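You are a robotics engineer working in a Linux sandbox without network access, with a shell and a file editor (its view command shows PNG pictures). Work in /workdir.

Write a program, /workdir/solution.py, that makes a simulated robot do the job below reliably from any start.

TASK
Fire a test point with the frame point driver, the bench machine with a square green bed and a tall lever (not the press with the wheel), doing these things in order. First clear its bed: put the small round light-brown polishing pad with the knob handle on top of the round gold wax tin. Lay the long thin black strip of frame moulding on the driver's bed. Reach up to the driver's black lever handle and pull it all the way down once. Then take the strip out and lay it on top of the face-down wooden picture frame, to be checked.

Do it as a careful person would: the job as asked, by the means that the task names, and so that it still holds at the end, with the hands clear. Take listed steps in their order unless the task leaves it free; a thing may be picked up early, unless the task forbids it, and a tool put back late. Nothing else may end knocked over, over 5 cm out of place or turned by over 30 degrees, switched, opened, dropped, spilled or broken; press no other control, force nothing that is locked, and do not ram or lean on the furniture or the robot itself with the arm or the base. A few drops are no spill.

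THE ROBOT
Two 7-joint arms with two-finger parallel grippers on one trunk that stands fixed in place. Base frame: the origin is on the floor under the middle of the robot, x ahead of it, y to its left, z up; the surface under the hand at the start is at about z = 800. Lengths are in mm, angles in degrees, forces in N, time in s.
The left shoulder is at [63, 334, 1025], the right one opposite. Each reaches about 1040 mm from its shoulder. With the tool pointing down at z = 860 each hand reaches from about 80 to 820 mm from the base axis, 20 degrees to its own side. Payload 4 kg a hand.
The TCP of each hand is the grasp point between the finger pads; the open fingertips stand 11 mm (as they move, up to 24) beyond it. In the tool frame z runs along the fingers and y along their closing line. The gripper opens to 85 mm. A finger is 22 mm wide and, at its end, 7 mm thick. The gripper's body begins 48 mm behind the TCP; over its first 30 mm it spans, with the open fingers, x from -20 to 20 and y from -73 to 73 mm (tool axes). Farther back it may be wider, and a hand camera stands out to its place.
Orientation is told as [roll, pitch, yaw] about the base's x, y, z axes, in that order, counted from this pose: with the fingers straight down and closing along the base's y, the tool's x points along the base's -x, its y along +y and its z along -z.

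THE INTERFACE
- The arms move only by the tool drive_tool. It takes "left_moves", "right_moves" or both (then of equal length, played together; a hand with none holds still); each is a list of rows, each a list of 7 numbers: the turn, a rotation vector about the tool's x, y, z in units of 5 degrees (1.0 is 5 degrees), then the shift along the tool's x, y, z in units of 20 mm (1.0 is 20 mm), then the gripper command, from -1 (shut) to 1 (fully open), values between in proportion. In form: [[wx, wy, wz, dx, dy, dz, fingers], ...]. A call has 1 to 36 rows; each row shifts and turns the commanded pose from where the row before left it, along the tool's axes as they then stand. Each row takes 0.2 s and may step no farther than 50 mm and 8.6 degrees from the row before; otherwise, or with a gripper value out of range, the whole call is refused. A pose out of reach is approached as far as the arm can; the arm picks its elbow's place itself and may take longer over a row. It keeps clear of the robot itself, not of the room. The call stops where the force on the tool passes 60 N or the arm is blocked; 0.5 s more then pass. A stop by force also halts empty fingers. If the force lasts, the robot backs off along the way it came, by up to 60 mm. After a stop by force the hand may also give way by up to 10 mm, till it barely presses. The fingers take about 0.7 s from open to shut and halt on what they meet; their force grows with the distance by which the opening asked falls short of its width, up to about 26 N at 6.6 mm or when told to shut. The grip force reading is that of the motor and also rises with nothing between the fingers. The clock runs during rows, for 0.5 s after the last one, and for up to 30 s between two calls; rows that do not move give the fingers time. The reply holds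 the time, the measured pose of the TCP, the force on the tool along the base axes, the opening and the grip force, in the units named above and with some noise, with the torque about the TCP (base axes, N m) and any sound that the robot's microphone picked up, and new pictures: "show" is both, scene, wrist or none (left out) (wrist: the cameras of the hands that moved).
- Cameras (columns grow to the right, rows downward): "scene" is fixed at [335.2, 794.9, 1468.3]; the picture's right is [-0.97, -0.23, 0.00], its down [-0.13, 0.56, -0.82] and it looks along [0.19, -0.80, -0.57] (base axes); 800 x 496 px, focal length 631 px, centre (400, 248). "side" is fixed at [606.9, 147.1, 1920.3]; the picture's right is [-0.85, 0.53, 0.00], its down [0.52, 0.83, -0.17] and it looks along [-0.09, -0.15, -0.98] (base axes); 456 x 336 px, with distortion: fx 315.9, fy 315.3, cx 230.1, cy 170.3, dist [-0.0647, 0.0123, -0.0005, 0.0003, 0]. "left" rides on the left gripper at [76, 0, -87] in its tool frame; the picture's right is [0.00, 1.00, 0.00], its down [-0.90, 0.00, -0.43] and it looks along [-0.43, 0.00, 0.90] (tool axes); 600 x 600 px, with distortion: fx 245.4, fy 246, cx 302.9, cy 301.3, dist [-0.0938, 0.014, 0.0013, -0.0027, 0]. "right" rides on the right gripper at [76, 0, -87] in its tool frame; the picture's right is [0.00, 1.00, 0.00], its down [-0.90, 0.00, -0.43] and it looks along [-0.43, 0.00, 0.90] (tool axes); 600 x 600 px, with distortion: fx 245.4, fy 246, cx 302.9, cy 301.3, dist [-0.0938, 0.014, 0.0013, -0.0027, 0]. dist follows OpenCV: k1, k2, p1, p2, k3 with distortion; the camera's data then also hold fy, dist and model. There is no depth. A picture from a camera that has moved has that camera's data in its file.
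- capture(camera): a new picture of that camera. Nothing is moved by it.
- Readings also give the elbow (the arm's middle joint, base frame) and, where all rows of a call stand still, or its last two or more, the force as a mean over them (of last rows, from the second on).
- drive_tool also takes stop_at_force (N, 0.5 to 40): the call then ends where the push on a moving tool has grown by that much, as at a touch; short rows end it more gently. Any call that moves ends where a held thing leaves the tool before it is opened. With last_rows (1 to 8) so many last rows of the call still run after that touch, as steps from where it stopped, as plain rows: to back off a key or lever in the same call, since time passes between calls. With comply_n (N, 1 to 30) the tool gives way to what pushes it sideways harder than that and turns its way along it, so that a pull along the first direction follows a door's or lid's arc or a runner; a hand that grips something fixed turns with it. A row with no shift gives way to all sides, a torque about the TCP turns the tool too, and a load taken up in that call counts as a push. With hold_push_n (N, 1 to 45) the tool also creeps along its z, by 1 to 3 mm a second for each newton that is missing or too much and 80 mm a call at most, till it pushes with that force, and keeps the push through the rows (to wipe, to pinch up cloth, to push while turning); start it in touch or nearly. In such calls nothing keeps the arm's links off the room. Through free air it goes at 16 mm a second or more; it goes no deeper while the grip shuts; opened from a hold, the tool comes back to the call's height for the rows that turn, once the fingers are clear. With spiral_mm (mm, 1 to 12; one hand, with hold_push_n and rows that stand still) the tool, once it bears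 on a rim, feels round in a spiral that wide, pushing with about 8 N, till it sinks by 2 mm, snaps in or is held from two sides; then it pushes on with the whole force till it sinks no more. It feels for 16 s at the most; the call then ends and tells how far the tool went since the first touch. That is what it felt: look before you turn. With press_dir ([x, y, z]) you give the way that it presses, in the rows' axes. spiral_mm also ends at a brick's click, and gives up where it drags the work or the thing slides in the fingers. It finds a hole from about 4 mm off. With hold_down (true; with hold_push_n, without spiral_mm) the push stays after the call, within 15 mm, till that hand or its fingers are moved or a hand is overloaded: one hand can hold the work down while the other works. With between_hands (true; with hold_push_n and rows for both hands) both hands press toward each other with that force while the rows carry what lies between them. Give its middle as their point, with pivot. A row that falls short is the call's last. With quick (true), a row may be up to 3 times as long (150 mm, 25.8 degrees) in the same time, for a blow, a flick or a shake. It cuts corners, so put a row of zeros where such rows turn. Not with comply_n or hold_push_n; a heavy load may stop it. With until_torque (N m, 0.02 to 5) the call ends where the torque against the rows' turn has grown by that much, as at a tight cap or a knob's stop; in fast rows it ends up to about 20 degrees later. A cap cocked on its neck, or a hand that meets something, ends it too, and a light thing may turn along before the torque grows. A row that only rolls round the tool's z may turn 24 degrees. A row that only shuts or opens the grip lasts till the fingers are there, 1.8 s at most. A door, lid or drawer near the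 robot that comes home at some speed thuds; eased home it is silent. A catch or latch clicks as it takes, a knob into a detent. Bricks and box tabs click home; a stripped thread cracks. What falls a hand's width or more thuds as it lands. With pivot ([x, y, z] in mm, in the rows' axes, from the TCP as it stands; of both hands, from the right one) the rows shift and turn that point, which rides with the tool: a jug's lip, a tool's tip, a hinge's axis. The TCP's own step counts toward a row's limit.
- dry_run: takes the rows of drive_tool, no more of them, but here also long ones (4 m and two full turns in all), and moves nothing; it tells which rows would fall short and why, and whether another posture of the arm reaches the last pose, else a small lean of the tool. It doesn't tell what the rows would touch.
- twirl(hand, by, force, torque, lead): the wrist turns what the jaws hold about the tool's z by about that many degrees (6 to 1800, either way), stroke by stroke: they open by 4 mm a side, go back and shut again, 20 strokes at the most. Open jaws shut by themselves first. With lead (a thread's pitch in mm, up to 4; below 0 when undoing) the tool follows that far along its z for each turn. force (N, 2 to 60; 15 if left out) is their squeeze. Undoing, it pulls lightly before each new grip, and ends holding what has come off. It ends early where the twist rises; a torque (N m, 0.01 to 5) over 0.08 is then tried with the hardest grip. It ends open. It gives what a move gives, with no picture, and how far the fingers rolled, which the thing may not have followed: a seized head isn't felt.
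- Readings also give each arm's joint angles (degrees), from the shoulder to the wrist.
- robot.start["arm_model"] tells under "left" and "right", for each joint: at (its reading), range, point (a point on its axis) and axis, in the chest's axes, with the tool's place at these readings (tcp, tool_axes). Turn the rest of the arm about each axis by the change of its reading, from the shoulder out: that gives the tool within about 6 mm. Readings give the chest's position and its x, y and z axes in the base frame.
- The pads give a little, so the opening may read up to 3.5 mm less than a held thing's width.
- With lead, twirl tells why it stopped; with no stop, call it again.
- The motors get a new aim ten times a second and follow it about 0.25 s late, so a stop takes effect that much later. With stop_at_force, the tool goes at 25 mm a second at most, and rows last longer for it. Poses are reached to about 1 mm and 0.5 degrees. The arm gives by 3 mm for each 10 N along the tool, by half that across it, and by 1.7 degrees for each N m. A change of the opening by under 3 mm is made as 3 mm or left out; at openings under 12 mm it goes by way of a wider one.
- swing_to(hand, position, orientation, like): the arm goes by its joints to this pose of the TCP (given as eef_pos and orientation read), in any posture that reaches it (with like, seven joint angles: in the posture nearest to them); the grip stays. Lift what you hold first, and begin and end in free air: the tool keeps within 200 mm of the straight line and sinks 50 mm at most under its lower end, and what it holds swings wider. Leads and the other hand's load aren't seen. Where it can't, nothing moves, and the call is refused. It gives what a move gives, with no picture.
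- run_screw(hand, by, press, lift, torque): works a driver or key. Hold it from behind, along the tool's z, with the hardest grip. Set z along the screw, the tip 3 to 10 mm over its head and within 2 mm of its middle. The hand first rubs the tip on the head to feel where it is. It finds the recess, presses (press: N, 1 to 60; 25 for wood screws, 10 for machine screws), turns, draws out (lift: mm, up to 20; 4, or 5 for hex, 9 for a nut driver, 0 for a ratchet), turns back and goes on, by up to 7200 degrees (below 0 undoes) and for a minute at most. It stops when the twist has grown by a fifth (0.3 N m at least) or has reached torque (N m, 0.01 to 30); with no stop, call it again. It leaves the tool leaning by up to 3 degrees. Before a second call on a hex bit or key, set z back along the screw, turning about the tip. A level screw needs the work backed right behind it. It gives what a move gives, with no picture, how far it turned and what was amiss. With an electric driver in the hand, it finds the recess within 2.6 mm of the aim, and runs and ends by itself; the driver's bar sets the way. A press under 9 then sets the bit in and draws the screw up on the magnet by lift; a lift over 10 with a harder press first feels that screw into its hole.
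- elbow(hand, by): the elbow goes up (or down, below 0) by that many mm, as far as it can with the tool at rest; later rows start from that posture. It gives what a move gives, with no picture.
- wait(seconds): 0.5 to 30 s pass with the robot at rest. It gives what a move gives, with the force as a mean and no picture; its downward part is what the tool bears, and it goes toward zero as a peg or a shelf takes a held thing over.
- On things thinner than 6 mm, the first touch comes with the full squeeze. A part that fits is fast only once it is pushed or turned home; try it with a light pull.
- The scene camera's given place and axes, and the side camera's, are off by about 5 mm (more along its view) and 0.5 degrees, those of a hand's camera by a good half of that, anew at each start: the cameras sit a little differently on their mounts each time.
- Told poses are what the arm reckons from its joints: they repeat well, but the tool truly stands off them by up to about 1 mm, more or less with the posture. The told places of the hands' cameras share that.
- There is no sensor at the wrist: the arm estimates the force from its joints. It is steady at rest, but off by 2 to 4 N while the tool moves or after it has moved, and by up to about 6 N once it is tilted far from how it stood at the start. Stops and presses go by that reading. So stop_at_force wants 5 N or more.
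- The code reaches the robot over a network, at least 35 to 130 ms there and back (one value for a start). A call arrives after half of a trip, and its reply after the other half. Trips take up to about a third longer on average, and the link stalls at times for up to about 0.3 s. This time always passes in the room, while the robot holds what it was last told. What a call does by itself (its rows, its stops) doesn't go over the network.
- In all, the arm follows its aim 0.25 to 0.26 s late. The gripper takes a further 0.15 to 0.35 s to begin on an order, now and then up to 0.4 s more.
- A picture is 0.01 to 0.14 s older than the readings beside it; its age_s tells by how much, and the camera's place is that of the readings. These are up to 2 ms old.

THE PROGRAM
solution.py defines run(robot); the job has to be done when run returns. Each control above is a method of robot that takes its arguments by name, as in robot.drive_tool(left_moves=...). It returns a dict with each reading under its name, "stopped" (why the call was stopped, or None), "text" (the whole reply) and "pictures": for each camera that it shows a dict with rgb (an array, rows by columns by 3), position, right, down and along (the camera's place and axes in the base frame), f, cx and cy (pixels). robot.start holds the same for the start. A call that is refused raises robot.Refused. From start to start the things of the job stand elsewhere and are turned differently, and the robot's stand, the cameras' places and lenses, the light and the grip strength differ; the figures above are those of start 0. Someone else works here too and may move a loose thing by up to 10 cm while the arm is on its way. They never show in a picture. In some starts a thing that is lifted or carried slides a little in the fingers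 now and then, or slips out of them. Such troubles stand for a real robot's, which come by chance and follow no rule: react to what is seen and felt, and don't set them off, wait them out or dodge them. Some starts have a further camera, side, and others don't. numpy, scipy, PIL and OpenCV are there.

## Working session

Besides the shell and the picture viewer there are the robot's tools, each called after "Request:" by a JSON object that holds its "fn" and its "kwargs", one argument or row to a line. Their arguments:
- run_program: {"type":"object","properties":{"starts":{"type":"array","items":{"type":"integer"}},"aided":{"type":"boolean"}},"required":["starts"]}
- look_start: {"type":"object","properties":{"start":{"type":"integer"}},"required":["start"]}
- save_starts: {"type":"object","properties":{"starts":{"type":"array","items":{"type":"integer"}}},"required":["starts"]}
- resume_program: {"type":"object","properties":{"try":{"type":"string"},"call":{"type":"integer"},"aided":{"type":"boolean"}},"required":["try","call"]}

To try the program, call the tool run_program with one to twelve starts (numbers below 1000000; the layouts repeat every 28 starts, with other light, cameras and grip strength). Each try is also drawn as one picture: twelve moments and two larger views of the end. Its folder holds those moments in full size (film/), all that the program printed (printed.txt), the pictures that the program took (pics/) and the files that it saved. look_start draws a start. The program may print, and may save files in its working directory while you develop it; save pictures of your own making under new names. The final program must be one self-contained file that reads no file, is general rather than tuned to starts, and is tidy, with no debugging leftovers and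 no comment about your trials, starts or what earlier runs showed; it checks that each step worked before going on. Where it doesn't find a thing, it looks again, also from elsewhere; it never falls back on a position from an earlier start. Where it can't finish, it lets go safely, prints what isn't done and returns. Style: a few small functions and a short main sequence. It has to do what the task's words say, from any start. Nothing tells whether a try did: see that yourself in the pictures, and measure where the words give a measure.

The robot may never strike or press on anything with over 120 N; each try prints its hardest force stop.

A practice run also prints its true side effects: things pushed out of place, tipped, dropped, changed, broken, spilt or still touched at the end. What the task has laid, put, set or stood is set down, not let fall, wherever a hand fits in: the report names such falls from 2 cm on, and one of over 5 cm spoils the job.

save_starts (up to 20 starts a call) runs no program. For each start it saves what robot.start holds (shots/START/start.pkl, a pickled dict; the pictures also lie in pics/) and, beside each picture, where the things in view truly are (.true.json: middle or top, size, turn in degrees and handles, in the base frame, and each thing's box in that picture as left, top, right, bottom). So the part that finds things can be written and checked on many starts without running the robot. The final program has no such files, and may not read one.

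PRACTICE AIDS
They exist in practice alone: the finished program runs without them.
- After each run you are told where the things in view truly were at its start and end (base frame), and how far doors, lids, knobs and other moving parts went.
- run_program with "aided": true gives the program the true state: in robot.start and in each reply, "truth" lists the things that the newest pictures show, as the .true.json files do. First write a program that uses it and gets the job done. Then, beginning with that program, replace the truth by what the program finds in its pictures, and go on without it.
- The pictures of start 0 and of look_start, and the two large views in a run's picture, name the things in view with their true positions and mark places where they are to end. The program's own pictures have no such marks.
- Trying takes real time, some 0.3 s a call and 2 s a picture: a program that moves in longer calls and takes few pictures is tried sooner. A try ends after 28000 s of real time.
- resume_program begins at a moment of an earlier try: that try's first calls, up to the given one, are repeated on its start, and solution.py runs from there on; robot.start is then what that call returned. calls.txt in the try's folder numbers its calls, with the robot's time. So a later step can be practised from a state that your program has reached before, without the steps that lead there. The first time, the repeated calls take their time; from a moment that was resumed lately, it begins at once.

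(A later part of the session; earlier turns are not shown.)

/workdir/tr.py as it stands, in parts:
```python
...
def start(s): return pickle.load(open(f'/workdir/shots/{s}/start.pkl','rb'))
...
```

View /workdir/pics/m_scene.png

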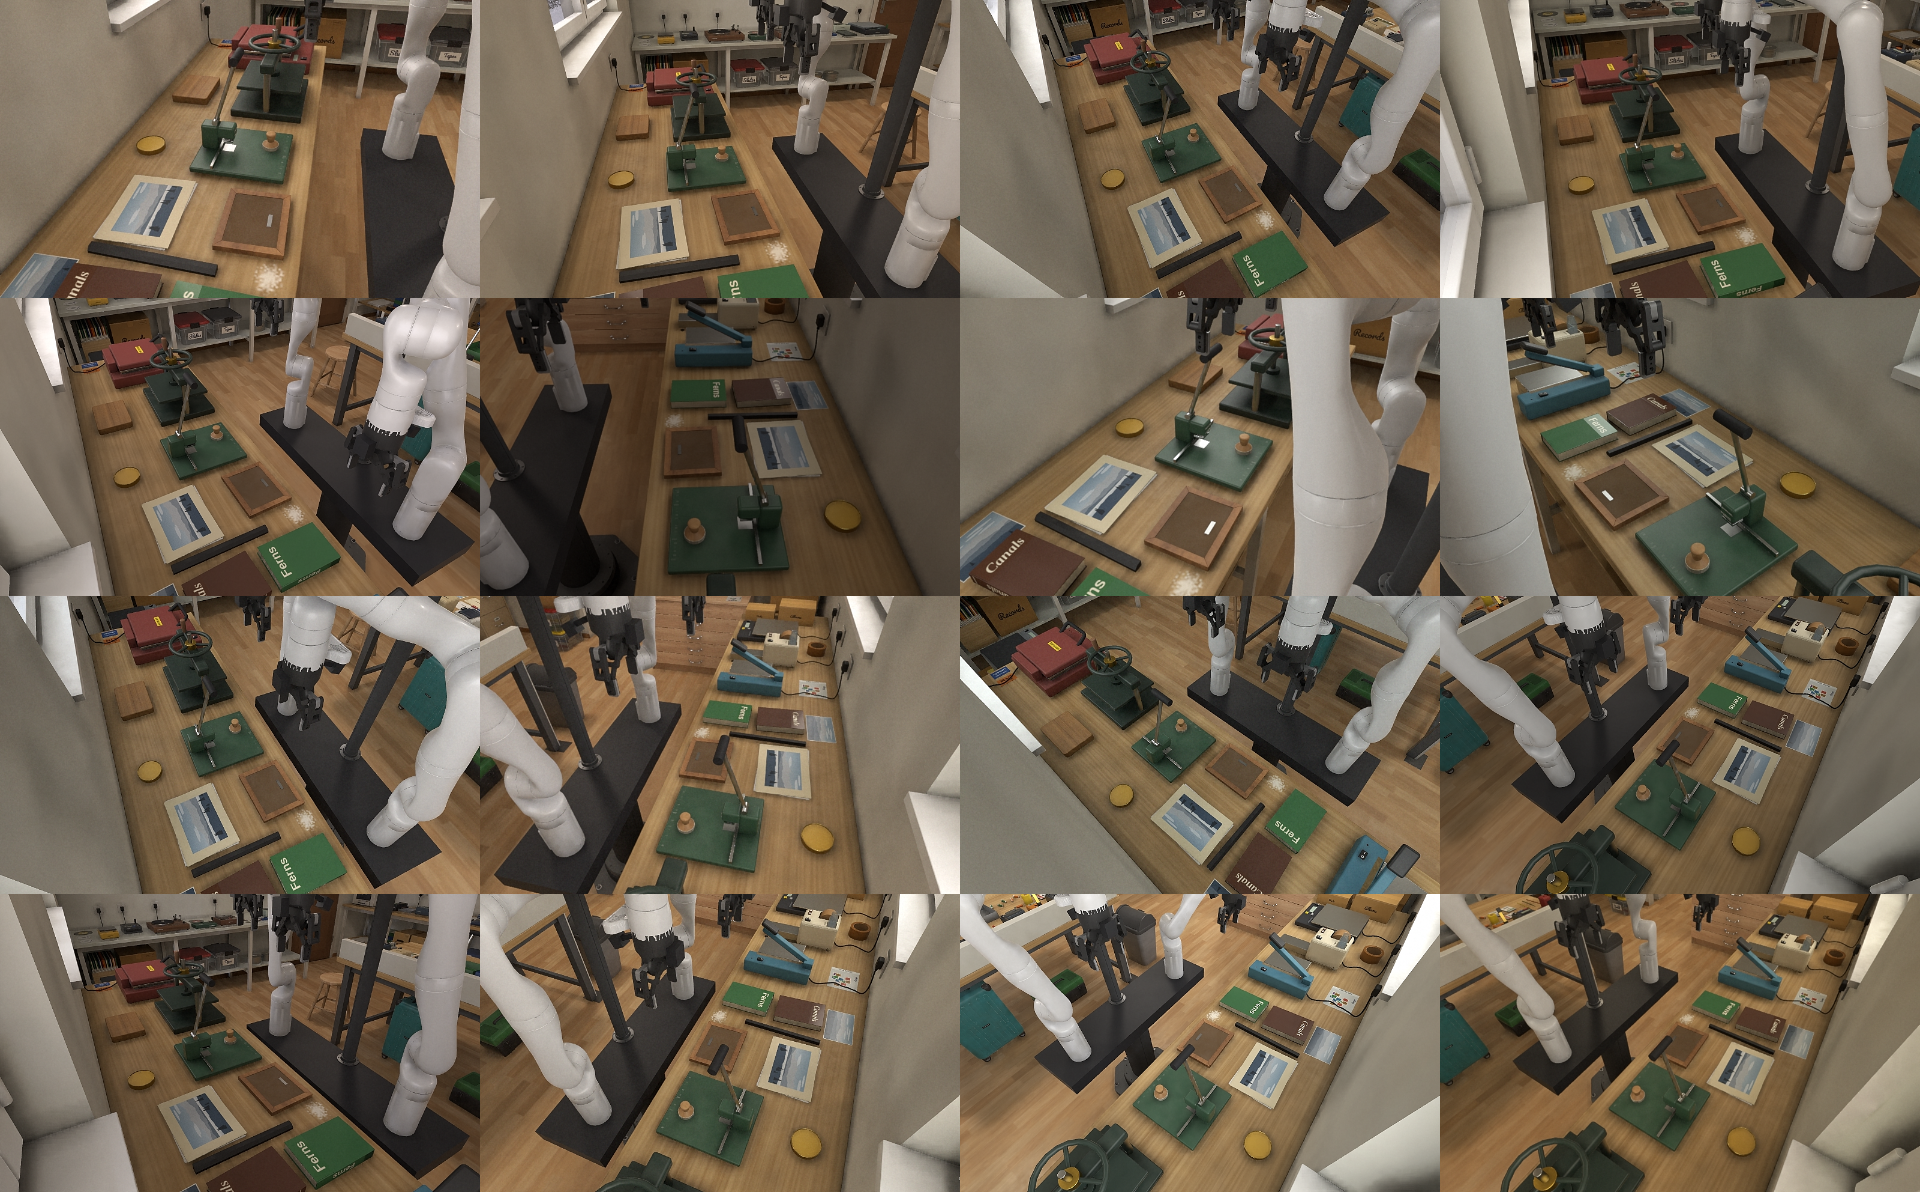

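```bash
mkdir -p /workdir/dev && cd /workdir/dev && cat > xlib.py <<'E'
import numpy as np, pickle, cv2
from scipy.spatial.transform import Rotation as Rot
R0=np.diag([-1.,1,-1])
def ori(r,h): return Rot.from_euler('xyz',r[h+'_orientation'],degrees=True).as_matrix()@R0
def tool(yaw=0,lean=0,roll=0):
    return Rot.from_euler('xyz',[roll,-lean,yaw],degrees=True).as_matrix()@R0
class X:
    def __init__(s,robot):
        s.robot=robot; s.r=robot.start; s.g={'left':1,'right':1}; s.log=[]
    def pose(s,h): return np.array(s.r[h+'_eef_pos']),ori(s.r,h)
    def rec(s,r,tag,h):
        s.r=r; s.log.append((tag,r))
        print(tag,'t',r['time_s'],h,r[h+'_eef_pos'],r[h+'_orientation'],'q',r[h+'_joint angles'],'F',r[h+'_contact_force'],'gap',r[h+'_finger_gap'],r[h+'_finger_force'],r['stopped'] or '')
        return r
    def rows(s,h,way,step=30,turn=6):
        p,R=s.pose(h); rows=[]
        for P,Q in way:
            P=np.array(P,float); Q=R if Q is None else Q
            w=Rot.from_matrix(R.T@Q).as_rotvec()
            n=int(max(1,np.ceil(np.linalg.norm(P-p)/step),np.ceil(np.degrees(np.linalg.norm(w))/turn)))
            d=(P-p)/n
            for i in range(n):
                rows.append([*(np.degrees(w)/n/5),*(R.T@d/20),s.g[h]])
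                R=R@Rot.from_rotvec(w/n).as_matrix()
            p=P
        return [[float(x) for x in r] for r in rows]
    def go(s,h,P,Q=None,show=None,step=30,turn=6,tag='go',**k):
        return s.path(h,[(P,Q)],show,step,turn,tag,**k)
    def path(s,h,way,show=None,step=30,turn=6,tag='go',**k):
        rows=s.rows(h,way,step,turn)
        for i in range(0,len(rows),36):
            kk=dict(k)
            if show and i+36>=len(rows): kk['show']=show
            r=s.rec(s.robot.drive_tool(**{h+'_moves':rows[i:i+36]},**kk),tag+str(np.round(way[-1][0]).astype(int).tolist()),h)
            if r['stopped']: break
        return r
    def grip(s,h,g,n=1,**k):
        s.g[h]=g
        return s.rec(s.robot.drive_tool(**{h+'_moves':[[0,0,0,0,0,0,g]]*n},**k),'grip',h)
    def cap(s,c,tag='cap'):
        r=s.robot.capture(camera=c); s.log.append((tag,r)); return r['pictures'][c]
    def save(s): pickle.dump(s.log,open('log.pkl','wb'))
E
cat > e1.py <<'E'
def run(robot):
    x=X(robot)
    x.go('right',[400,-200,1300],tool(0,30),'wrist')
    x.go('left',[400,250,1300],tool(0,30),'wrist')
    x.go('right',[400,-150,1000],tool(0,30),'wrist')
    x.go('right',[420,-150,910],tool(0,40),'wrist')
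    x.go('right',[470,-60,900],tool(0,55),'wrist')
    x.go('right',[400,-200,1000],tool(0,30))
    x.go('right',[400,-300,1300],tool(0,0))
    x.go('left',[520,100,1000],tool(-90,40),'wrist')
    x.go('left',[550,20,890],tool(-90,60),'wrist')
    x.go('left',[590,30,1050],tool(-90,80),'wrist')
    x.go('left',[500,150,1000],tool(0,20),'wrist')
    x.go('left',[640,310,950],tool(0,20),'wrist')
    r=x.go('left',[790,0,950],tool(-30,35),'both')
    print(r['text'])
    r=robot.capture(camera='side'); print(r.keys()); print(r['text'])
    print(robot.dry_run(left_moves=[[0,0,0,-10,0,0,1]]))
    x.save()
E
cat xlib.py e1.py > ../solution.py
```

```text
(no output)
```

Request:
{"fn": "run_program", "kwargs": {
  "starts": [0],
  "aided": true
}}

```text
start 0: the program ran to its end; ended at 30 s after 15 calls; force stops 0; side effects: none; picture: runs/003_start0/film.png
truly, at the start (base frame, mm): polishing pad middle [460.0, -150.0, 847.0], turned 90.0 degrees; wax tin middle [830.0, -100.0, 808.0], turned 90.0 degrees; moulding offcut middle [648.0, 311.0, 808.0], turned 90.0 degrees; frame point driver bed top [519.0, -120.0, 822.0], turned -90.0 degrees; frame point driver lever middle [575.0, -120.0, 1050.0], turned to -0.0 degrees (shut 0.0, open 62.0); face-down frame middle [450.0, 150.0, 808.0], turned -88.0 degrees
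truly, at the end (base frame, mm): polishing pad middle [460.0, -150.0, 847.0], turned 90.0 degrees; wax tin middle [830.0, -100.0, 808.0], turned 90.0 degrees; moulding offcut middle [648.0, 311.0, 808.0], turned 90.0 degrees; frame point driver bed top [519.0, -120.0, 822.0], turned -90.0 degrees; frame point driver lever middle [575.0, -120.0, 1050.0], turned to -0.0 degrees (shut 0.0, open 62.0); face-down frame middle [450.0, 150.0, 808.0], turned -88.0 degrees; print on board middle [720.0, 160.0, 804.0], turned -87.0 degrees; heat-glue mounting board middle [720.0, 160.0, 801.0], turned -90.0 degrees; frame point driver middle [535.0, -120.0, 852.0], turned -90.0 degrees; book press wheel middle [510.0, -507.0, 1024.0], turned to 0.0 degrees (shut 0.0, open 1800.0); book press platen middle [510.0, -500.0, 902.0], slid to -0.0 (shut 0.0, open 60.0)
truly, parts that move: frame point driver lever turns from 0 (shut) to 62 (open) degrees: -0 at the start, -0 to -0 on the way, -0 at the end; book press wheel turns from 0 (shut) to 1800 (open) degrees: 0 at the start, 0 to 0 on the way, 0 at the end; frame point driver ram slides from 0 (shut) to 30 (open) mm: -0 at the start, -0 to -0 on the way, -0 at the end; book press platen slides from 0 (shut) to 60 (open) mm: -0 at the start, -0 to -0 on the way, -0 at the end; bag sealer power switch turns from -7 (shut) to 7 (open) degrees: -7 at the start, -7 to -7 on the way, -7 at the end
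 allow a turn about the tool's z of: [20.0, -320.0]
chest position: [-0.2, 0.0, 1025.0]
chest axes: [[1.0, 0.0, 0.0], [0.0, 1.0, 0.0], [0.0, 0.0, 1.0]]
dict_keys(['stopped', 'text', 'taken', 'truth', 'pictures'])
taken
{'stopped': None, 'text': 'left hand would fall short: row 1 (row 1: joint 1 at its end (1 is at the shoulder); short by 199.0 mm and 0.0 degrees; no clear posture reaches the last pose from here)', 'left hand would fall short': 'row 1 (row 1: joint 1 at its end (1 is at the shoulder); short by 199.0 mm and 0.0 degrees; no clear posture reaches the last pose from here)', 'truth': [{'name': 'polishing pad', 'centre': [460.0, -150.0, 847.0], 'size': [50.0, 50.0, 50.0], 'yaw': 90.0, 'tilt': 0, 'foot_top_z': [822.0, 872.0]}, {'name': 'wax tin', 'centre': [830.0, -100.0, 808.0], 'size': [90.0, 90.0, 16.0], 'yaw': 90.0, 'tilt': 0, 'foot_top_z': [800.0, 816.0]}, {'name': 'moulding offcut', 'centre': [648.0, 311.0, 808.0], 'size': [22.0, 297.0, 16.0], 'yaw': 90.0, 'tilt': 0, 'foot_top_z': [800.0, 816.0]}, {'name': 'frame point driver bed', 'top': [519.0, -120.0, 822.0], 'size': [240.0, 168.0], 'yaw': -90.0}, {'name': 'frame point driver lever', 'centre': [575.0, -120.0, 1050.0], 'handles': [[555.0, -120.0, 1111.0]], 'moves': 'turns', 'axis': [0.0, -1.0, 0.0], 'pivot': [620.0, -120.0, 911.0], 'now': -0.0, 'shut_open': [0.0, 62.0]}, {'name': 'face-down frame', 'centre': [450.0, 150.0, 808.0], 'size': [200.0, 160.0, 16.0], 'yaw': -88.0, 'tilt': 0, 'foot_top_z': [800.0, 816.0]}, {'name': 'print on board', 'centre': [720.0, 160.0, 804.0], 'size': [240.0, 180.0, 3.0], 'yaw': -87.0, 'tilt': 0, 'foot_top_z': [803.0, 806.0]}, {'name': 'heat-glue mounting board', 'centre': [720.0, 160.0, 801.0], 'size': [240.0, 180.0, 3.0], 'yaw': -90.0, 'tilt': 0, 'foot_top_z': [800.0, 803.0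]}, {'name': 'frame point driver ram', 'centre': [582.0, -120.0, 863.0], 'moves': 'slides', 'axis': [0.0, 0.0, -1.0], 'now': -0.0, 'shut_open': [0.0, 30.0]}, {'name': 'frame point driver', 'centre': [535.0, -120.0, 852.0], 'size': [240.0, 270.0, 104.0], 'yaw': -90.0, 'tilt': 0, 'foot_top_z': [800.0, 904.0]}, {'name': 'book press wheel', 'centre': [510.0, -507.0, 1024.0], 'handles': [[510.0, -585.0, 1065.0]], 'moves': 'turns', 'axis': [0.0, 0.0, -1.0], 'pivot': [510.0, -500.0, 1020.0], 'now': 0.0, 'shut_open': [0.0, 1800.0]}, {'name': 'book press platen', 'centre': [510.0, -500.0, 902.0], 'moves': 'slides', 'axis': [0.0, 0.0, -1.0], 'now': -0.0, 'shut_open': [0.0, 60.0]}], 'pictures': {}}
```

```bash
cd /workdir/runs/003_start0; ls . pics film; cat printed.txt | cut -c1-260; cat calls.txt
```

```text
.:
calls.txt
film
film.png
log.pkl
pics
printed.txt
solution.py

film:
00_0s.png
01_6s.png
02_6s.png
03_12s.png
04_12s.png
05_19s.png
06_19s.png
07_26s.png
08_26s.png
09_30s.png
10_30s.png
11_30s.png

pics:
000_left.json
000_left.png
000_right.json
000_right.png
000_scene.json
000_scene.png
000_side.json
000_side.png
001_right.json
001_right.png
002_left.json
002_left.png
003_right.json
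003_right.png
005_right.json
005_right.png
006_right.json
006_right.png
010_left.json
010_left.png
012_left.json
012_left.png
013_left.json
013_left.png
014_left.json
014_left.png
015_left.json
015_left.png
017_left.json
017_left.png
017_scene.json
017_scene.png
018_side.json
018_side.png
go[400, -200, 1300] t 1.6 right [400.0, -200.3, 1300.9] [0.0, -29.7, 0.0] q [23.9, -8.0, -7.9, 73.8, 14.1, 88.5, 150.8] F [-1.6, -0.4, -0.6] gap 85.2 0.0 
go[400, 250, 1300] t 3.2 left [400.0, 250.9, 1299.8] [0.1, -29.9, 0.0] q [29.8, -11.7, 4.6, 77.0, 13.3, 87.1, 157.5] F [-0.3, 0.4, -1.5] gap 85.2 0.1 
go[400, -150, 1000] t 5.9 right [401.3, -149.7, 998.9] [0.0, -30.1, 0.0] q [25.6, 0.6, -18.3, 124.1, 34.8, 37.9, 111.6] F [-3.0, 1.0, 2.5] gap 85.2 0.1 
go[420, -150, 910] t 7.8 right [420.4, -149.5, 911.0] [-0.2, -40.0, 0.5] q [35.1, 15.6, -15.4, 139.3, 96.2, 33.2, 42.9] F [-1.0, 1.5, 2.0] gap 85.2 0.0 
go[470, -60, 900] t 9.2 right [470.6, -60.4, 899.6] [0.0, -55.0, -0.5] q [47.6, 34.1, -16.3, 130.8, 107.1, 57.1, 22.2] F [-1.1, 1.4, 2.8] gap 85.2 0.1 
go[400, -200, 1000] t 11.9 right [401.0, -201.3, 1001.0] [0.3, -30.2, 0.2] q [22.7, -4.8, -10.3, 128.6, 27.8, 33.2, 126.7] F [-1.6, 0.2, 2.0] gap 85.2 0.0 
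go[400, -300, 1300] t 14.8 right [399.2, -294.6, 1284.2] [0.2, -1.6, 0.0] q [12.3, 7.6, 8.5, 53.6, -1.3, 117.3, 175.6] F [-0.5, 0.3, -0.1] gap 85.2 0.0 
go[520, 100, 1000] t 19.3 left [504.6, 116.8, 1036.1] [-1.3, -39.0, -78.0] q [165.5, -95.6, 23.6, 99.9, 86.5, 117.4, 175.0] F [-1.5, -0.4, 0.9] gap 85.2 0.0 
go[550, 20, 890] t 20.1 left [504.8, 116.0, 1034.2] [-1.3, -39.5, -78.0] q [165.3, -96.1, 23.5, 100.4, 86.6, 116.9, 175.1] F [-0.9, -1.3, 0.8] gap 85.2 0.0 
go[590, 30, 1050] t 20.8 left [504.9, 116.0, 1034.4] [-1.9, -39.5, -77.6] q [165.3, -96.1, 23.5, 100.0, 86.4, 116.9, 175.1] F [-1.1, -0.7, 0.7] gap 85.2 0.1 
go[500, 150, 1000] t 24.3 left [500.4, 149.5, 1000.2] [-0.3, -20.1, -0.1] q [156.5, -58.5, 72.5, 105.0, 75.0, 95.3, 93.8] F [-0.1, -1.2, -0.8] gap 85.2 0.0 
go[640, 310, 950] t 26.5 left [640.6, 310.5, 949.0] [-0.4, -20.0, -0.2] q [140.9, -71.3, 75.8, 92.4, 86.8, 91.2, 124.5] F [0.9, 0.1, 0.3] gap 85.2 0.1 
go[790, 0, 950] t 29.7 left [787.5, 9.1, 948.6] [0.4, -34.6, -29.1] q [175.4, -73.2, 90.3, 59.5, 91.7, 67.6, 151.0] F [-1.9, 1.3, -0.2] gap 85.2 0.0 
time_s: 29.7
left_eef_pos: [787.5, 9.1, 948.6]
left_orientation: [0.4, -34.6, -29.1]
left_contact_force: [-1.9, 1.3, -0.2]
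left_ft_torque: [-0.38, -0.08, 0.16]
left_finger_gap: 85.2
left_finger_force: 0.0
left_joint angles: [175.4, -73.2, 90.3, 59.5, 91.7, 67.6, 151.0]
left_elbow: [461.1, 351.0, 1152.9]
left hand out of reach, approached as far as the arm can: row 12 (row 12: joint 1 at its end (1 is at the shoulder); short by 9.0 mm and 1.0 degrees)
right_eef_pos: [399.2, -294.6, 1284.0]
right_orientation: [0.1, -1.6, 0.0]
right_contact_force: [-2.1, 0.3, 2.0]
right_ft_torque: [-0.13, -0.21, -0.01]
right_finger_gap: 85.2
right_finger_force: 0.1
right_joint angles: [12.3, 7.6, 8.5, 53.6, -1.3, 117.3, 175.5]
right_elbow: [116.1, -322.9, 1442.2]
left joints allow a turn about the tool's z of: [20.0, -320.0]
chest position: [-0.2, 0.0, 1025.0]
chest axes: [[1.0, 0.0, 0.0], [0.0, 1.0, 0.0], [0.0, 0.0, 1.0]]
dict_keys(['stopped', 'text', 'taken', 'truth', 'pictures'])
taken
{'stopped': None, 'text': 'left hand would fall short: row 1 (row 1: joint 1 at its end (1 is at the shoulder); short by 199.0 mm and 0.0 degrees; no clear posture reaches the last pose from here)', 'left hand would fall short': 'row 1 (row 1: joint 1 at its e
1 1.6 s drive_tool
2 3.2 s drive_tool
3 5.9 s drive_tool
4 7.8 s drive_tool
5 9.2 s drive_tool
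6 11.9 s drive_tool
7 14.8 s drive_tool
8 19.3 s drive_tool
9 20.1 s drive_tool
10 20.8 s drive_tool
11 24.3 s drive_tool
12 26.5 s drive_tool
13 29.7 s drive_tool
14 29.8 s capture
15 29.8 s dry_run
```

```bash
cd /workdir; cat > dev/mont.py <<'E'
import sys,cv2,numpy as np
out,cols,size=sys.argv[1],int(sys.argv[2]),int(sys.argv[3]); ims=[]
for f in sys.argv[4:]:
    im=cv2.imread(f); h,w=im.shape[:2]
    im=cv2.resize(im,(size,int(h*size/w)),interpolation=cv2.INTER_AREA if size<w else cv2.INTER_CUBIC)
    cv2.putText(im,'/'.join(f.split('/')[-3:])[-40:],(3,14),0,0.45,(0,255,255),1); ims.append(im)
H=max(i.shape[0] for i in ims)
ims=[np.pad(i,((0,H-i.shape[0]),(0,0),(0,0))) for i in ims]
while len(ims)%cols: ims.append(ims[0]*0)
cv2.imwrite(out,np.vstack([np.hstack(ims[i:i+cols]) for i in range(0,len(ims),cols)]))
E
cd runs/003_start0/pics; python3 /workdir/dev/mont.py /workdir/pics/m.png 3 600 001_right.png 003_right.png 005_right.png 006_right.png 010_left.png 014_left.png 015_left.png 017_left.png 002_left.png
```

```text
(no output)
```

View /workdir/pics/m.png

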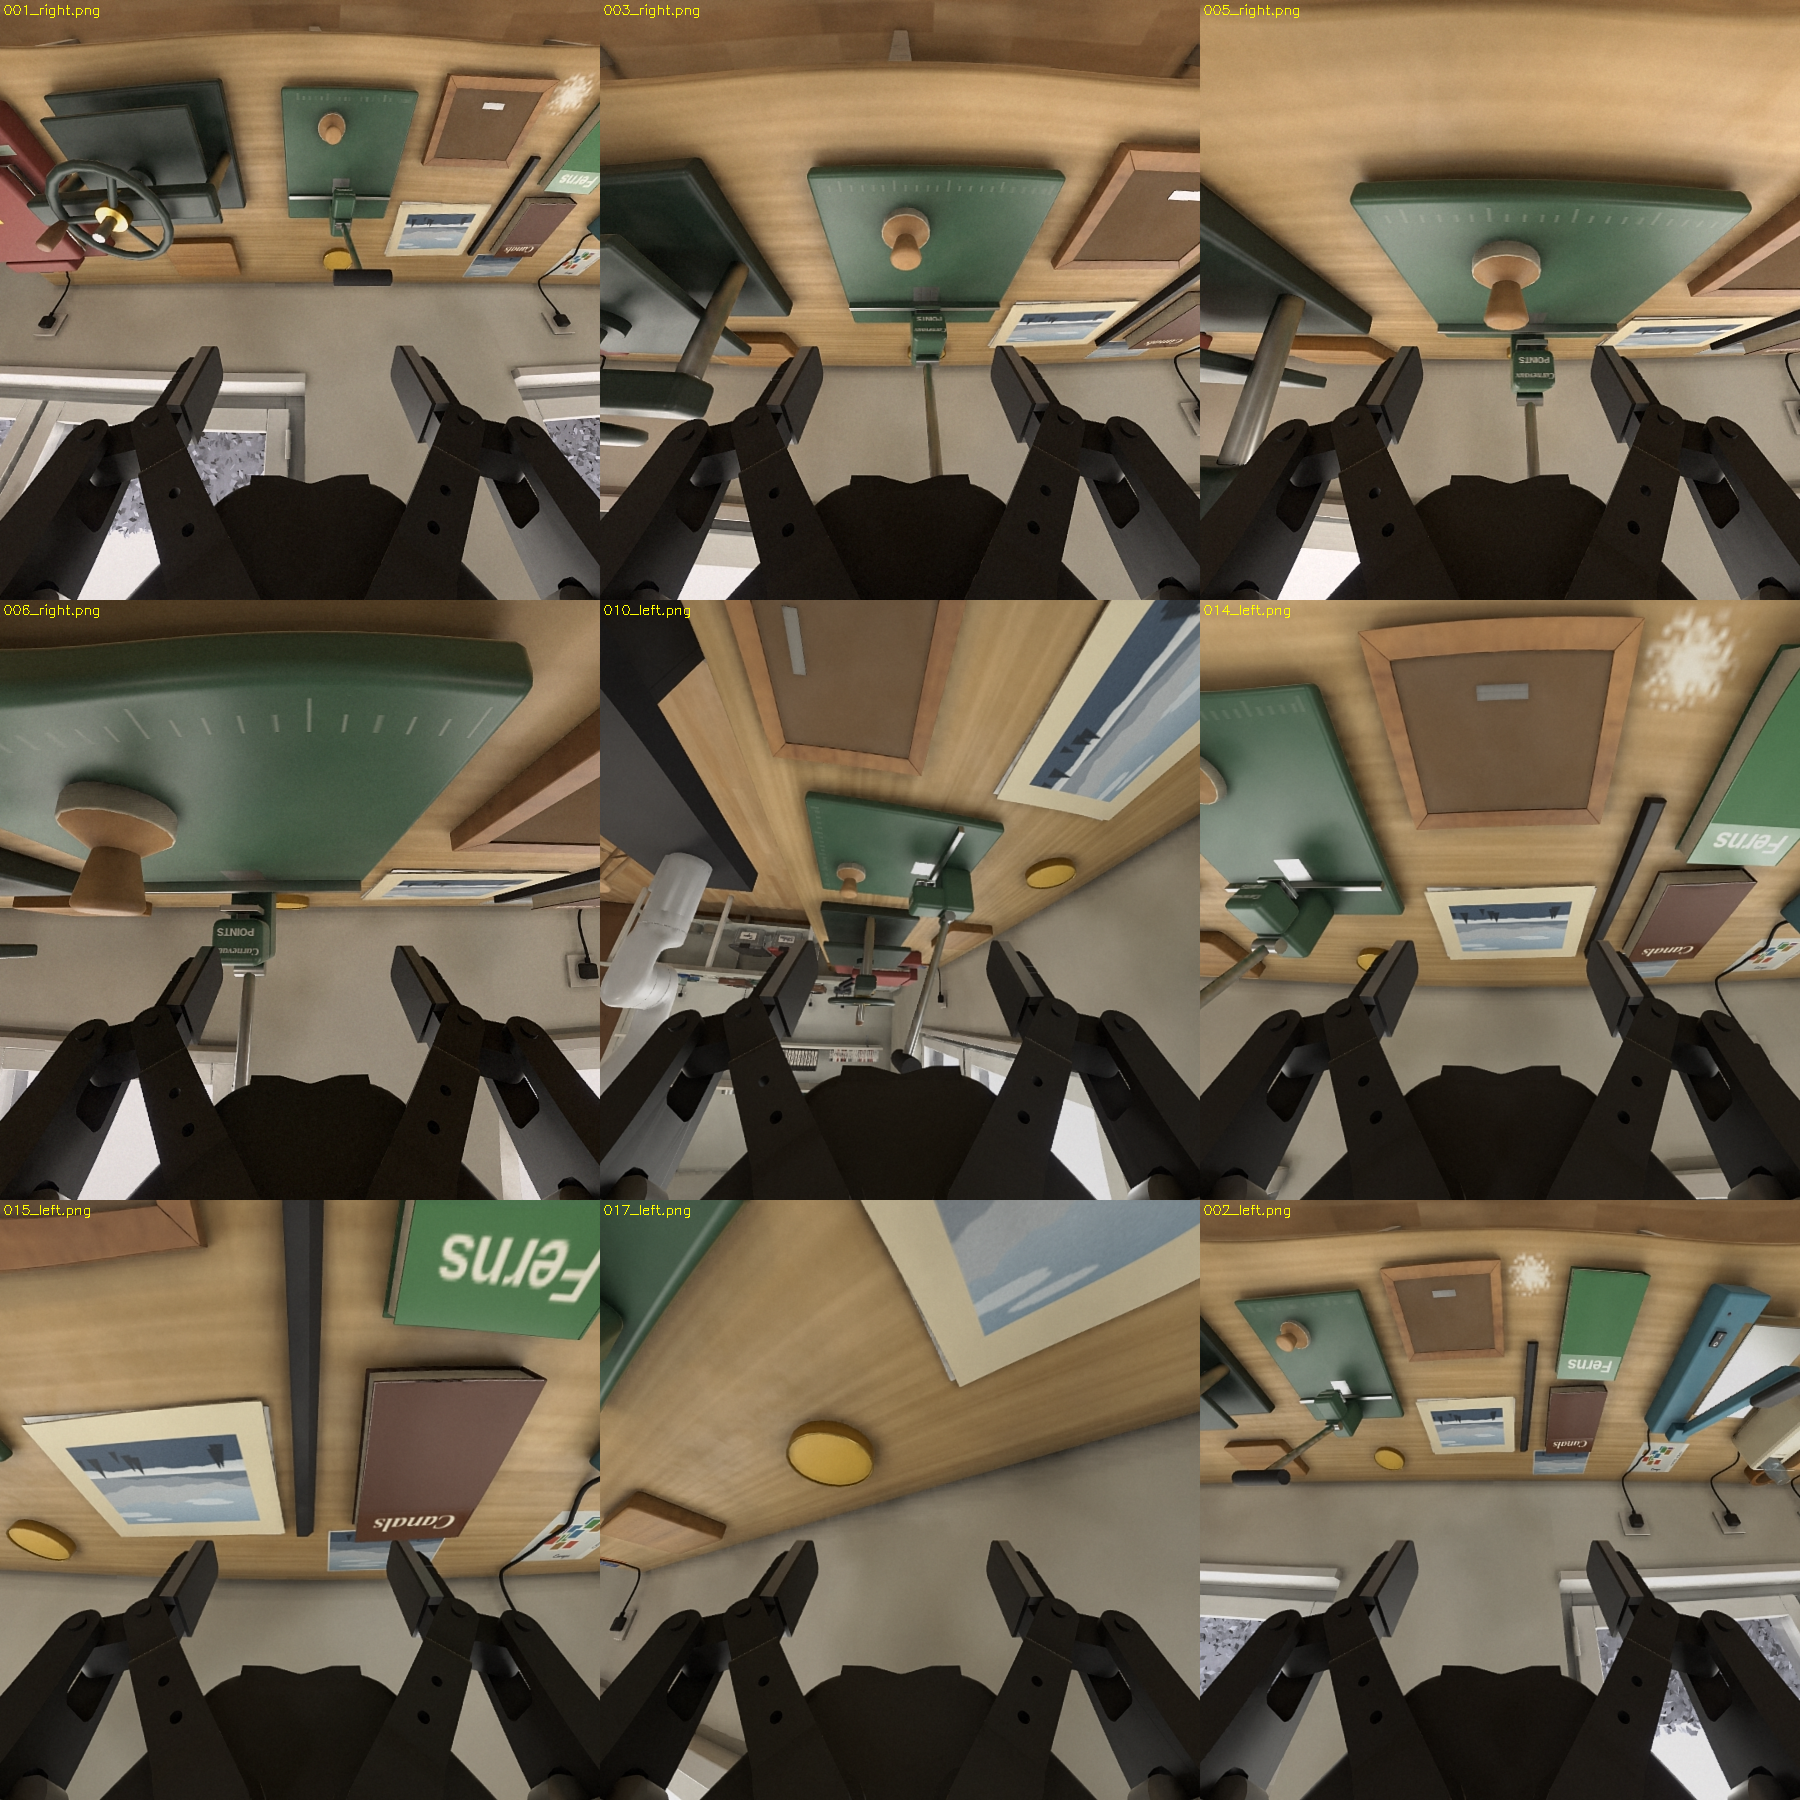

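```bash
cd /workdir/dev; cat > kin.py <<'E'
import numpy as np
from scipy.spatial.transform import Rotation as Rot
class Kin:
    def __init__(s,start,h):
        m=start['arm_model'][h]; A=np.array(start['chest axes']).T; c=np.array(start['chest position'])
        s.at=np.radians(m['at']); s.lim=np.radians(m['range'])
        s.pt=np.array(m['point'])@A.T+c; s.ax=np.array(m['axis'])@A.T; s.ax/=np.linalg.norm(s.ax,axis=1)[:,None]
        s.tcp=A@m['tcp']+c; s.R=A@np.array(m['tool_axes']).T
        s.K=np.array([np.cross(np.eye(3),a) for a in s.ax]); s.K2=s.K@s.K
    def fk(s,q):
        q=np.atleast_2d(q); n=len(q); R=np.tile(np.eye(3),(n,1,1)); t=np.zeros((n,3)); P=[];A=[]
        for i in range(7):
            P.append(R@s.pt[i]+t); A.append(R@s.ax[i])
            d=(q[:,i]-s.at[i])[:,None,None]
            R=R@(np.eye(3)+np.sin(d)*s.K[i]+(1-np.cos(d))*s.K2[i]); t=P[-1]-R@s.pt[i]
        return R@s.tcp+t,R@s.R,np.stack(P,1),np.stack(A,1)
    def step(s,q,p,R,W=np.ones(7),damp=1e-4):
        tp,tR,P,A=s.fk(q)
        e=np.c_[(p-tp)/300,Rot.from_matrix(R@tR.transpose(0,2,1)).as_rotvec()]
        J=np.concatenate([np.cross(A,tp[:,None]-P)/300,A],2).transpose(0,2,1)*W
        return W*(J.transpose(0,2,1)@np.linalg.solve(J@J.transpose(0,2,1)+damp*np.eye(6),e[...,None]))[...,0],e
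    def ik(s,q,p,R,it=30,W=np.ones(7)):
        q=np.atleast_2d(q).copy()
        for i in range(it):
            dq,e=s.step(q,p,R,W)
            dq*=np.minimum(1,0.4/np.abs(dq).max(1,keepdims=True).clip(1e-9))
            q=np.clip(q+dq,s.lim[:,0],s.lim[:,1])
        return q,np.linalg.norm(e,axis=1)
E
python3 - <<'E'
import pickle,sys
sys.path.insert(0,'/workdir')
from kin import *; from xlib import *; from tr import start
np.set_printoptions(precision=1,suppress=True,linewidth=200)
S=start(0); L=pickle.load(open('/workdir/runs/003_start0/log.pkl','rb'))
K={h:Kin(S,h) for h in('left','right')}
for h in K: print(np.linalg.norm(np.diff(K[h].pt,axis=0),axis=1),np.linalg.norm(K[h].tcp-K[h].pt[5])); print(K[h].fk(np.zeros(7)))
prev=S
for i,(tag,r) in enumerate(L):
    h='right' if i in(0,2,3,4,5,6) else 'left'
    k=K[h]; q=np.radians(r[h+'_joint angles']); p,R,P,A=k.fk(q)
    q0=np.radians(prev[h+'_joint angles']); p0,R0_,_,_=k.fk(q0)
    w=Rot.from_matrix(R0_[0].T@R[0]).as_rotvec(); qq=q0
    for t in np.linspace(0,1,30): qq,e=k.ik(qq,p0+(p-p0)*t,R0_[0]@Rot.from_rotvec(w*t).as_matrix(),4)
    print(h,p[0]-r[h+'_eef_pos'],np.degrees(q0),np.degrees(q),'pinv',np.degrees(qq[0]-q),'elbow',r[h+'_elbow'],k.fk(qq)[2][0,3])
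    prev=r
E
```

```text
[128.5 210.4 210.5 208.5 105.9 167.4] 309.50003231017604
(array([[  59.8,  328.7, 2069.6]]), array([[[-1.,  0., -0.],
        [-0., -1.,  0.],
        [-0.,  0.,  1.]]]), array([[[  59.8,  330. ,  896.6],
        [  59.9,  335.4, 1025. ],
        [  59.8,  341.7, 1235.3],
        [  59.8,  335.4, 1445.8],
        [  59.8,  329. , 1654.1],
        [  59.8,  328.8, 1760.1],
        [  59.8,  328.7, 1927.5]]]), array([[[ 0.,  0., -1.],
        [ 0.,  1.,  0.],
        [-0.,  0.,  1.],
        [-0.,  1.,  0.],
        [-0., -0.,  1.],
        [-0.,  1.,  0.],
        [-0.,  0.,  1.]]]))
[128.5 210.5 210.4 208.5 106.  167.5] 309.5007269781446
(array([[  59.9, -328.6, 2069.6]]), array([[[-1., -0., -0.],
        [ 0., -1., -0.],
        [-0., -0.,  1.]]]), array([[[  59.8, -330. ,  896.6],
        [  59.8, -335.4, 1025. ],
        [  59.8, -341.8, 1235.4],
        [  59.9, -335.4, 1445.8],
        [  59.9, -329. , 1654.2],
        [  59.8, -328.8, 1760.1],
        [  59.9, -328.6, 1927.6]]]), array([[[ 0.,  0.,  1.],
        [ 0.,  1.,  0.],
        [-0.,  0., -1.],
        [ 0.,  1., -0.],
        [-0., -0., -1.],
        [ 0.,  1.,  0.],
        [ 0.,  0., -1.]]]))
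right [-0.1 -0.2 -0.1] [ 24.5   5.9  -7.5  58.8   0.8 115.2 148.4] [ 23.9  -8.   -7.9  73.8  14.1  88.5 150.8] pinv [ 0.1 -0.   0.1  0.   0.   0.  -0. ] elbow [7.9, -359.0, 1441.0] [   7.8 -359.1 1441.6]
left [0.1 0.4 0.6] [ 36.1  12.4   0.2  50.7   0.  116.9 144. ] [ 29.8 -11.7   4.6  77.   13.3  87.1 157.5] pinv [ 0.9 -0.   0.6  0.   0.2  0.1 -0.2] elbow [-10.9, 376.9, 1437.0] [ -10.5  378.  1437.1]
right [-0.2  0.2  0.2] [ 23.9  -8.1  -7.9  73.9  14.2  88.4 150.8] [ 25.6   0.6 -18.3 124.1  34.8  37.9 111.6] pinv [-0.5  0.  -0.5 -0.   0.   0.  -0. ] elbow [65.1, -334.1, 1445.8] [  64.5 -334.1 1445.7]
right [-0.1  0.7  0.3] [ 25.6   0.6 -18.3 124.1  34.8  37.9 111.6] [ 35.1  15.6 -15.4 139.3  96.2  33.2  42.9] pinv [ 0.3 -0.   0.4  0.   0.  -0.1 -0. ] elbow [154.9, -270.0, 1430.0] [ 153.8 -270.  1430.7]
right [-0.1 -0.   0. ] [ 35.1  15.6 -15.4 139.3  96.2  33.2  42.9] [ 47.6  34.1 -16.3 130.8 107.1  57.1  22.2] pinv [ 0.3 -0.1  0.4  0.   0.  -0.2 -0.1] elbow [221.8, -160.9, 1374.0] [ 221.  -160.1 1374.6]
right [-0.4 -0.6  0.2] [ 47.6  34.1 -16.3 130.8 107.1  57.1  22.2] [ 22.7  -4.8 -10.3 128.6  27.8  33.2 126.7] pinv [ 0.2 -0.   0.2  0.   0.   0.  -0. ] elbow [28.9, -349.1, 1444.0] [  28.5 -349.2 1444.2]
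right [-0.5  0.4  0. ] [ 22.7  -4.8 -10.3 128.6  27.8  33.2 126.7] [ 12.3   7.6   8.5  53.6  -1.3 117.3 175.6] pinv [ 2.6 -0.   3.5  0.1 -0.5 -0.3 -0.6] elbow [116.1, -322.9, 1441.9] [ 116.1 -320.7 1441.9]
left [ 0.  -0.2 -0.1] [ 29.8 -11.6   4.4  77.   13.5  87.2 157.2] [165.5 -95.6  23.6  99.9  86.5 117.4 175. ] pinv [-19.5  14.2  28.5   0.6 -17.8 -31.6   0. ] elbow [467.1, 429.3, 986.0] [ 408.6  555.5 1092.6]
left [-0.1 -0.   0.5] [165.5 -95.6  23.6  99.9  86.5 117.4 175. ] [165.3 -96.1  23.5 100.4  86.6 116.9 175.1] pinv [-0.   0.   0.   0.  -0.  -0.  -0.1] elbow [466.0, 430.1, 983.1] [466.2 430.7 982.8]
left [0.  0.  0.5] [165.3 -96.1  23.5 100.4  86.6 116.9 175.1] [165.3 -96.1  23.5 100.   86.4 116.9 175.1] pinv [ 0.1 -0.  -0.1 -0.   0.1  0.1 -0.1] elbow [466.0, 430.1, 983.1] [466.3 430.  982.5]
left [-0.6  0.1 -0.6] [165.3 -96.1  23.5 100.   86.4 116.9 175.1] [156.5 -58.5  72.5 105.   75.   95.3  93.8] pinv [  8.3 -14.8 -15.3  -0.2  10.3  21.7  -4.4] elbow [389.9, 462.8, 1250.0] [ 449.5  427.1 1150.8]
left [-0.3 -0.9  0.4] [156.5 -58.5  72.5 105.   75.   95.3  93.8] [140.9 -71.3  75.8  92.4  86.8  91.2 124.5] pinv [ 0.  -0.1 -0.2 -0.   0.1  0.2 -0. ] elbow [374.0, 571.9, 1165.0] [ 374.4  572.1 1164.9]
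left [-0.5 -0.5 -0. ] [140.9 -71.3  75.8  92.4  86.8  91.2 124.5] [175.4 -73.2  90.3  59.5  91.7  67.6 151. ] pinv [-0.4 -4.  -8.6  0.   7.8  5.4  0.4] elbow [461.1, 351.0, 1152.9] [ 468.1  354.8 1124.1]
```

```bash
cd /workdir/dev; cat >> xlib.py <<'E'
def eul(R): return [float(v) for v in Rot.from_matrix(R@R0).as_euler('xyz',degrees=True)]
def flip(az=0,lean=0,spin=180): return tool(az,lean)@Rot.from_euler('z',spin,degrees=True).as_matrix()
def swing(x,h,p,R,show=True):
    k=Kin(x.robot.start,h); q0=np.radians(x.r[h+'_joint angles'])
    seeds=np.clip(q0+np.random.default_rng(0).normal(0,1.0,(100,7)),k.lim[:,0],k.lim[:,1])
    q,e=k.ik(seeds,np.array(p,float),R,50)
    P=k.fk(q)[2]
    marg=np.minimum(q-k.lim[:,0],k.lim[:,1]-q).min(1)
    cost=1e3*(e>1e-3)+0.3*np.abs(q-q0).sum(1)-P[:,3,2]/100+5*(marg<0.1)
    b=q[np.argmin(cost)]; print('like',np.degrees(b).round(1),cost.min())
    try: x.rec(x.robot.swing_to(hand=h,position=[float(v) for v in p],orientation=eul(R),like=[float(v) for v in np.degrees(b)]),'swing'+str(p),h)
    except x.robot.Refused as e: print('refused',e)
    if show: x.cap(h)
E
cat > e2.py <<'E'
def run(robot):
    x=X(robot)
    swing(x,'right',[380,-330,1250],flip(0,30))
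    swing(x,'left',[450,200,1250],flip(0,25))
    swing(x,'left',[520,150,1000],flip(-90,60))
    x.go('left',[560,60,890],flip(-90,80),'wrist')
    x.go('left',[575,-60,875],flip(-90,80),'wrist')
    x.go('left',[470,-60,875],flip(-90,80),'wrist')
    x.go('left',[460,-100,870],flip(-90,80),'wrist')
    x.go('left',[500,20,950],flip(-90,80),'both')
    x.go('left',[555,0,1060],flip(-90,90),'wrist')
    x.go('left',[500,150,1000],flip(-45,40),'wrist')
    x.go('left',[520,310,900],flip(0,45),'wrist')
    x.go('left',[450,150,900],flip(0,25),'wrist')
    x.go('left',[600,100,1000],flip(-30,35))
    x.go('left',[770,-40,900],flip(-40,55),'both')
    x.go('left',[600,200,1100],flip(-30,35))
    x.grip('left',-1,show='wrist')
    x.grip('left',-0.4,show='wrist')
    x.save()
E
cat xlib.py kin.py e2.py > ../solution.py
```

```text
(no output)
```

Request:
{"fn": "run_program", "kwargs": {
  "starts": [0]
}}

```text
start 0: the program ran to its end; ended at 53 s after 20 calls; force stops 0; side effects: none; picture: runs/004_start0/film.png
truly, at the start (base frame, mm): polishing pad middle [460.0, -150.0, 847.0], turned 90.0 degrees; wax tin middle [830.0, -100.0, 808.0], turned 90.0 degrees; moulding offcut middle [648.0, 311.0, 808.0], turned 90.0 degrees; frame point driver bed top [519.0, -120.0, 822.0], turned -90.0 degrees; frame point driver lever middle [575.0, -120.0, 1050.0], turned to -0.0 degrees (shut 0.0, open 62.0); face-down frame middle [450.0, 150.0, 808.0], turned -88.0 degrees
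truly, at the end (base frame, mm): polishing pad middle [460.0, -150.0, 847.0], turned 90.0 degrees; wax tin middle [830.0, -100.0, 808.0], turned 90.0 degrees; moulding offcut middle [648.0, 311.0, 808.0], turned 90.0 degrees; frame point driver bed top [519.0, -120.0, 822.0], turned -90.0 degrees; frame point driver lever middle [575.0, -120.0, 1050.0], turned to -0.0 degrees (shut 0.0, open 62.0); face-down frame middle [450.0, 150.0, 808.0], turned -88.0 degrees; book press wheel middle [510.0, -507.0, 1024.0], turned to 0.0 degrees (shut 0.0, open 1800.0); print on board middle [720.0, 160.0, 804.0], turned -87.0 degrees; heat-glue mounting board middle [720.0, 160.0, 801.0], turned -90.0 degrees; warped book middle [690.0, 430.0, 815.0], turned -86.0 degrees; warped book middle [470.0, 430.0, 815.0], turned -90.0 degrees; frame point driver ram middle [582.0, -120.0, 863.0], slid to -0.0 (shut 0.0, open 30.0); book press platen middle [510.0, -500.0, 902.0], slid to -0.0 (shut 0.0, open 60.0); frame point driver middle [535.0, -120.0, 852.0], turned -90.0 degrees
truly, parts that move: frame point driver lever turns from 0 (shut) to 62 (open) degrees: -0 at the start, -0 to -0 on the way, -0 at the end; book press wheel turns from 0 (shut) to 1800 (open) degrees: 0 at the start, 0 to 0 on the way, 0 at the end; book press platen slides from 0 (shut) to 60 (open) mm: -0 at the start, -0 to -0 on the way, -0 at the end; frame point driver ram slides from 0 (shut) to 30 (open) mm: -0 at the start, -0 to -0 on the way, -0 at the end; bag sealer power switch turns from -7 (shut) to 7 (open) degrees: -7 at the start, -7 to -7 on the way, -7 at the end
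 1250] t 17.6 left [449.8, 199.9, 1250.6] [-0.2, 25.2, 179.9] q [37.0, -2.1, 9.8, 76.3, 11.8, 83.2, -26.2] F [-0.2, 0.1, 0.0] gap 85.2 0.1 
like [ -8.6  34.7   3.6  98.7 -62.   78.7 133.9] -11.876997077809763
swing[520, 150, 1000] t 26.4 left [519.9, 149.9, 999.9] [0.4, 60.0, 90.1] q [-10.2, 34.9, 1.0, 98.4, -60.9, 77.8, 132.9] F [-2.2, -2.2, 0.4] gap 85.2 0.1 
go[560, 60, 890] t 28.1 left [560.7, 59.6, 889.9] [-0.9, 80.4, 89.3] q [-9.5, 61.9, -8.7, 93.7, -77.7, 76.6, 154.1] F [-2.4, -1.0, 1.4] gap 85.2 0.1 
go[575, -60, 875] t 29.7 left [575.6, -59.6, 874.5] [0.0, 79.8, 89.9] q [1.9, 65.2, -12.4, 88.2, -86.4, 67.8, 152.3] F [-3.6, 0.9, 0.9] gap 85.2 0.0 
go[470, -60, 875] t 31.1 left [469.4, -59.7, 874.9] [-0.6, 79.8, 89.6] q [0.7, 61.2, -15.7, 110.2, -94.9, 65.1, 171.9] F [-1.5, -1.0, 1.3] gap 85.2 0.2 
go[460, -100, 870] t 32.1 left [460.0, -100.3, 869.7] [0.0, 79.8, 90.0] q [5.0, 62.4, -17.7, 109.5, -100.1, 62.7, 173.8] F [-3.0, 0.0, 1.1] gap 85.2 0.2 
go[500, 20, 950] t 33.9 left [500.2, 21.0, 949.4] [-0.4, 80.1, 89.8] q [-8.2, 51.2, -12.8, 107.9, -82.5, 71.5, 157.3] F [-2.2, -1.8, 0.6] gap 85.2 0.1 
go[555, 0, 1060] t 35.4 left [555.7, -0.5, 1060.6] [51.8, 89.7, 141.4] q [-7.8, 48.5, -16.3, 95.4, -84.7, 78.5, 142.2] F [-3.2, -1.1, 0.0] gap 85.2 0.0 
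go[500, 150, 1000] t 38.4 left [500.0, 149.8, 999.7] [0.1, 40.5, 135.0] q [9.0, 8.5, 2.3, 122.4, -59.7, 28.2, 87.2] F [-0.7, -0.6, -0.2] gap 85.2 0.1 
go[520, 310, 900] t 41.1 left [518.9, 309.7, 899.6] [-0.1, 44.9, -179.9] q [36.8, 23.8, 41.4, 143.1, -155.1, 30.0, 148.4] F [-0.7, -0.8, -0.2] gap 85.2 0.2 
go[450, 150, 900] t 42.9 left [449.4, 149.8, 899.8] [-0.2, 25.2, -179.9] q [50.8, 17.0, 19.5, 125.8, -153.8, -18.6, 123.2] F [-0.1, 0.9, -0.3] gap 85.2 0.1 
go[600, 100, 1000] t 45.0 left [601.4, 101.0, 999.9] [0.2, 34.6, 150.1] q [-11.5, 27.1, -44.9, 100.2, -146.2, -28.1, 160.2] F [-1.2, -0.4, 0.3] gap 85.2 0.1 
go[770, -40, 900] t 47.6 left [769.7, -41.5, 899.4] [0.2, 55.1, 140.0] q [13.8, 52.0, -14.6, 81.8, -124.5, 8.8, 144.1] F [-0.2, -0.3, 1.0] gap 85.2 0.0 
go[600, 200, 1100] t 50.5 left [598.6, 199.7, 1100.1] [-0.3, 35.4, 149.6] q [-45.6, 35.7, -87.3, 92.8, -134.1, -52.0, 162.7] F [-1.0, -0.6, 0.0] gap 85.2 0.1 
grip t 52.1 left [598.8, 199.7, 1099.9] [-0.2, 35.2, 149.7] q [-45.5, 35.8, -87.2, 92.6, -134.1, -52.2, 162.7] F [-1.5, 0.4, -0.1] gap 0.0 20.9 
grip t 53.3 left [598.8, 199.7, 1099.9] [-0.2, 35.2, 149.7] q [-45.5, 35.8, -87.2, 92.6, -134.1, -52.2, 162.7] F [-1.5, 0.5, 0.0] gap 25.9 0.1
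```

```bash
cd /workdir/runs/004_start0; head -5 printed.txt | cut -c1-200; cd pics; ls *.png | tr '\n' ' '; python3 /workdir/dev/mont.py /workdir/pics/m.png 3 600 $(ls 0*_left.png | tail -n +2 | head -9)
```

```text
like [ -1.3 -18.6  -0.4  91.2  -0.6  77.5   0.8] -12.789863676437957
swing[380, -330, 1250] t 8.2 right [380.0, -329.4, 1250.0] [0.3, 29.9, -179.6] q [-2.0, -18.5, -1.0, 91.0, -0.7, 77.6, 1.2] F [-1.4, 1.3, 1.5] gap 85.2 0.0 
like [ 32.2  -1.9   5.6  76.2  11.2  83.2 -25.7] -13.075547109751655
swing[450, 200, 1250] t 17.6 left [449.8, 199.9, 1250.6] [-0.2, 25.2, 179.9] q [37.0, -2.1, 9.8, 76.3, 11.8, 83.2, -26.2] F [-0.2, 0.1, 0.0] gap 85.2 0.1 
like [ -8.6  34.7   3.6  98.7 -62.   78.7 133.9] -11.876997077809763
000_left.png 000_right.png 000_scene.png 000_side.png 003_right.png 006_left.png 009_left.png 010_left.png 011_left.png 012_left.png 013_left.png 015_left.png 015_scene.png 016_left.png 017_left.png 018_left.png 020_left.png 022_left.png 022_scene.png 024_left.png 025_left.png 
```

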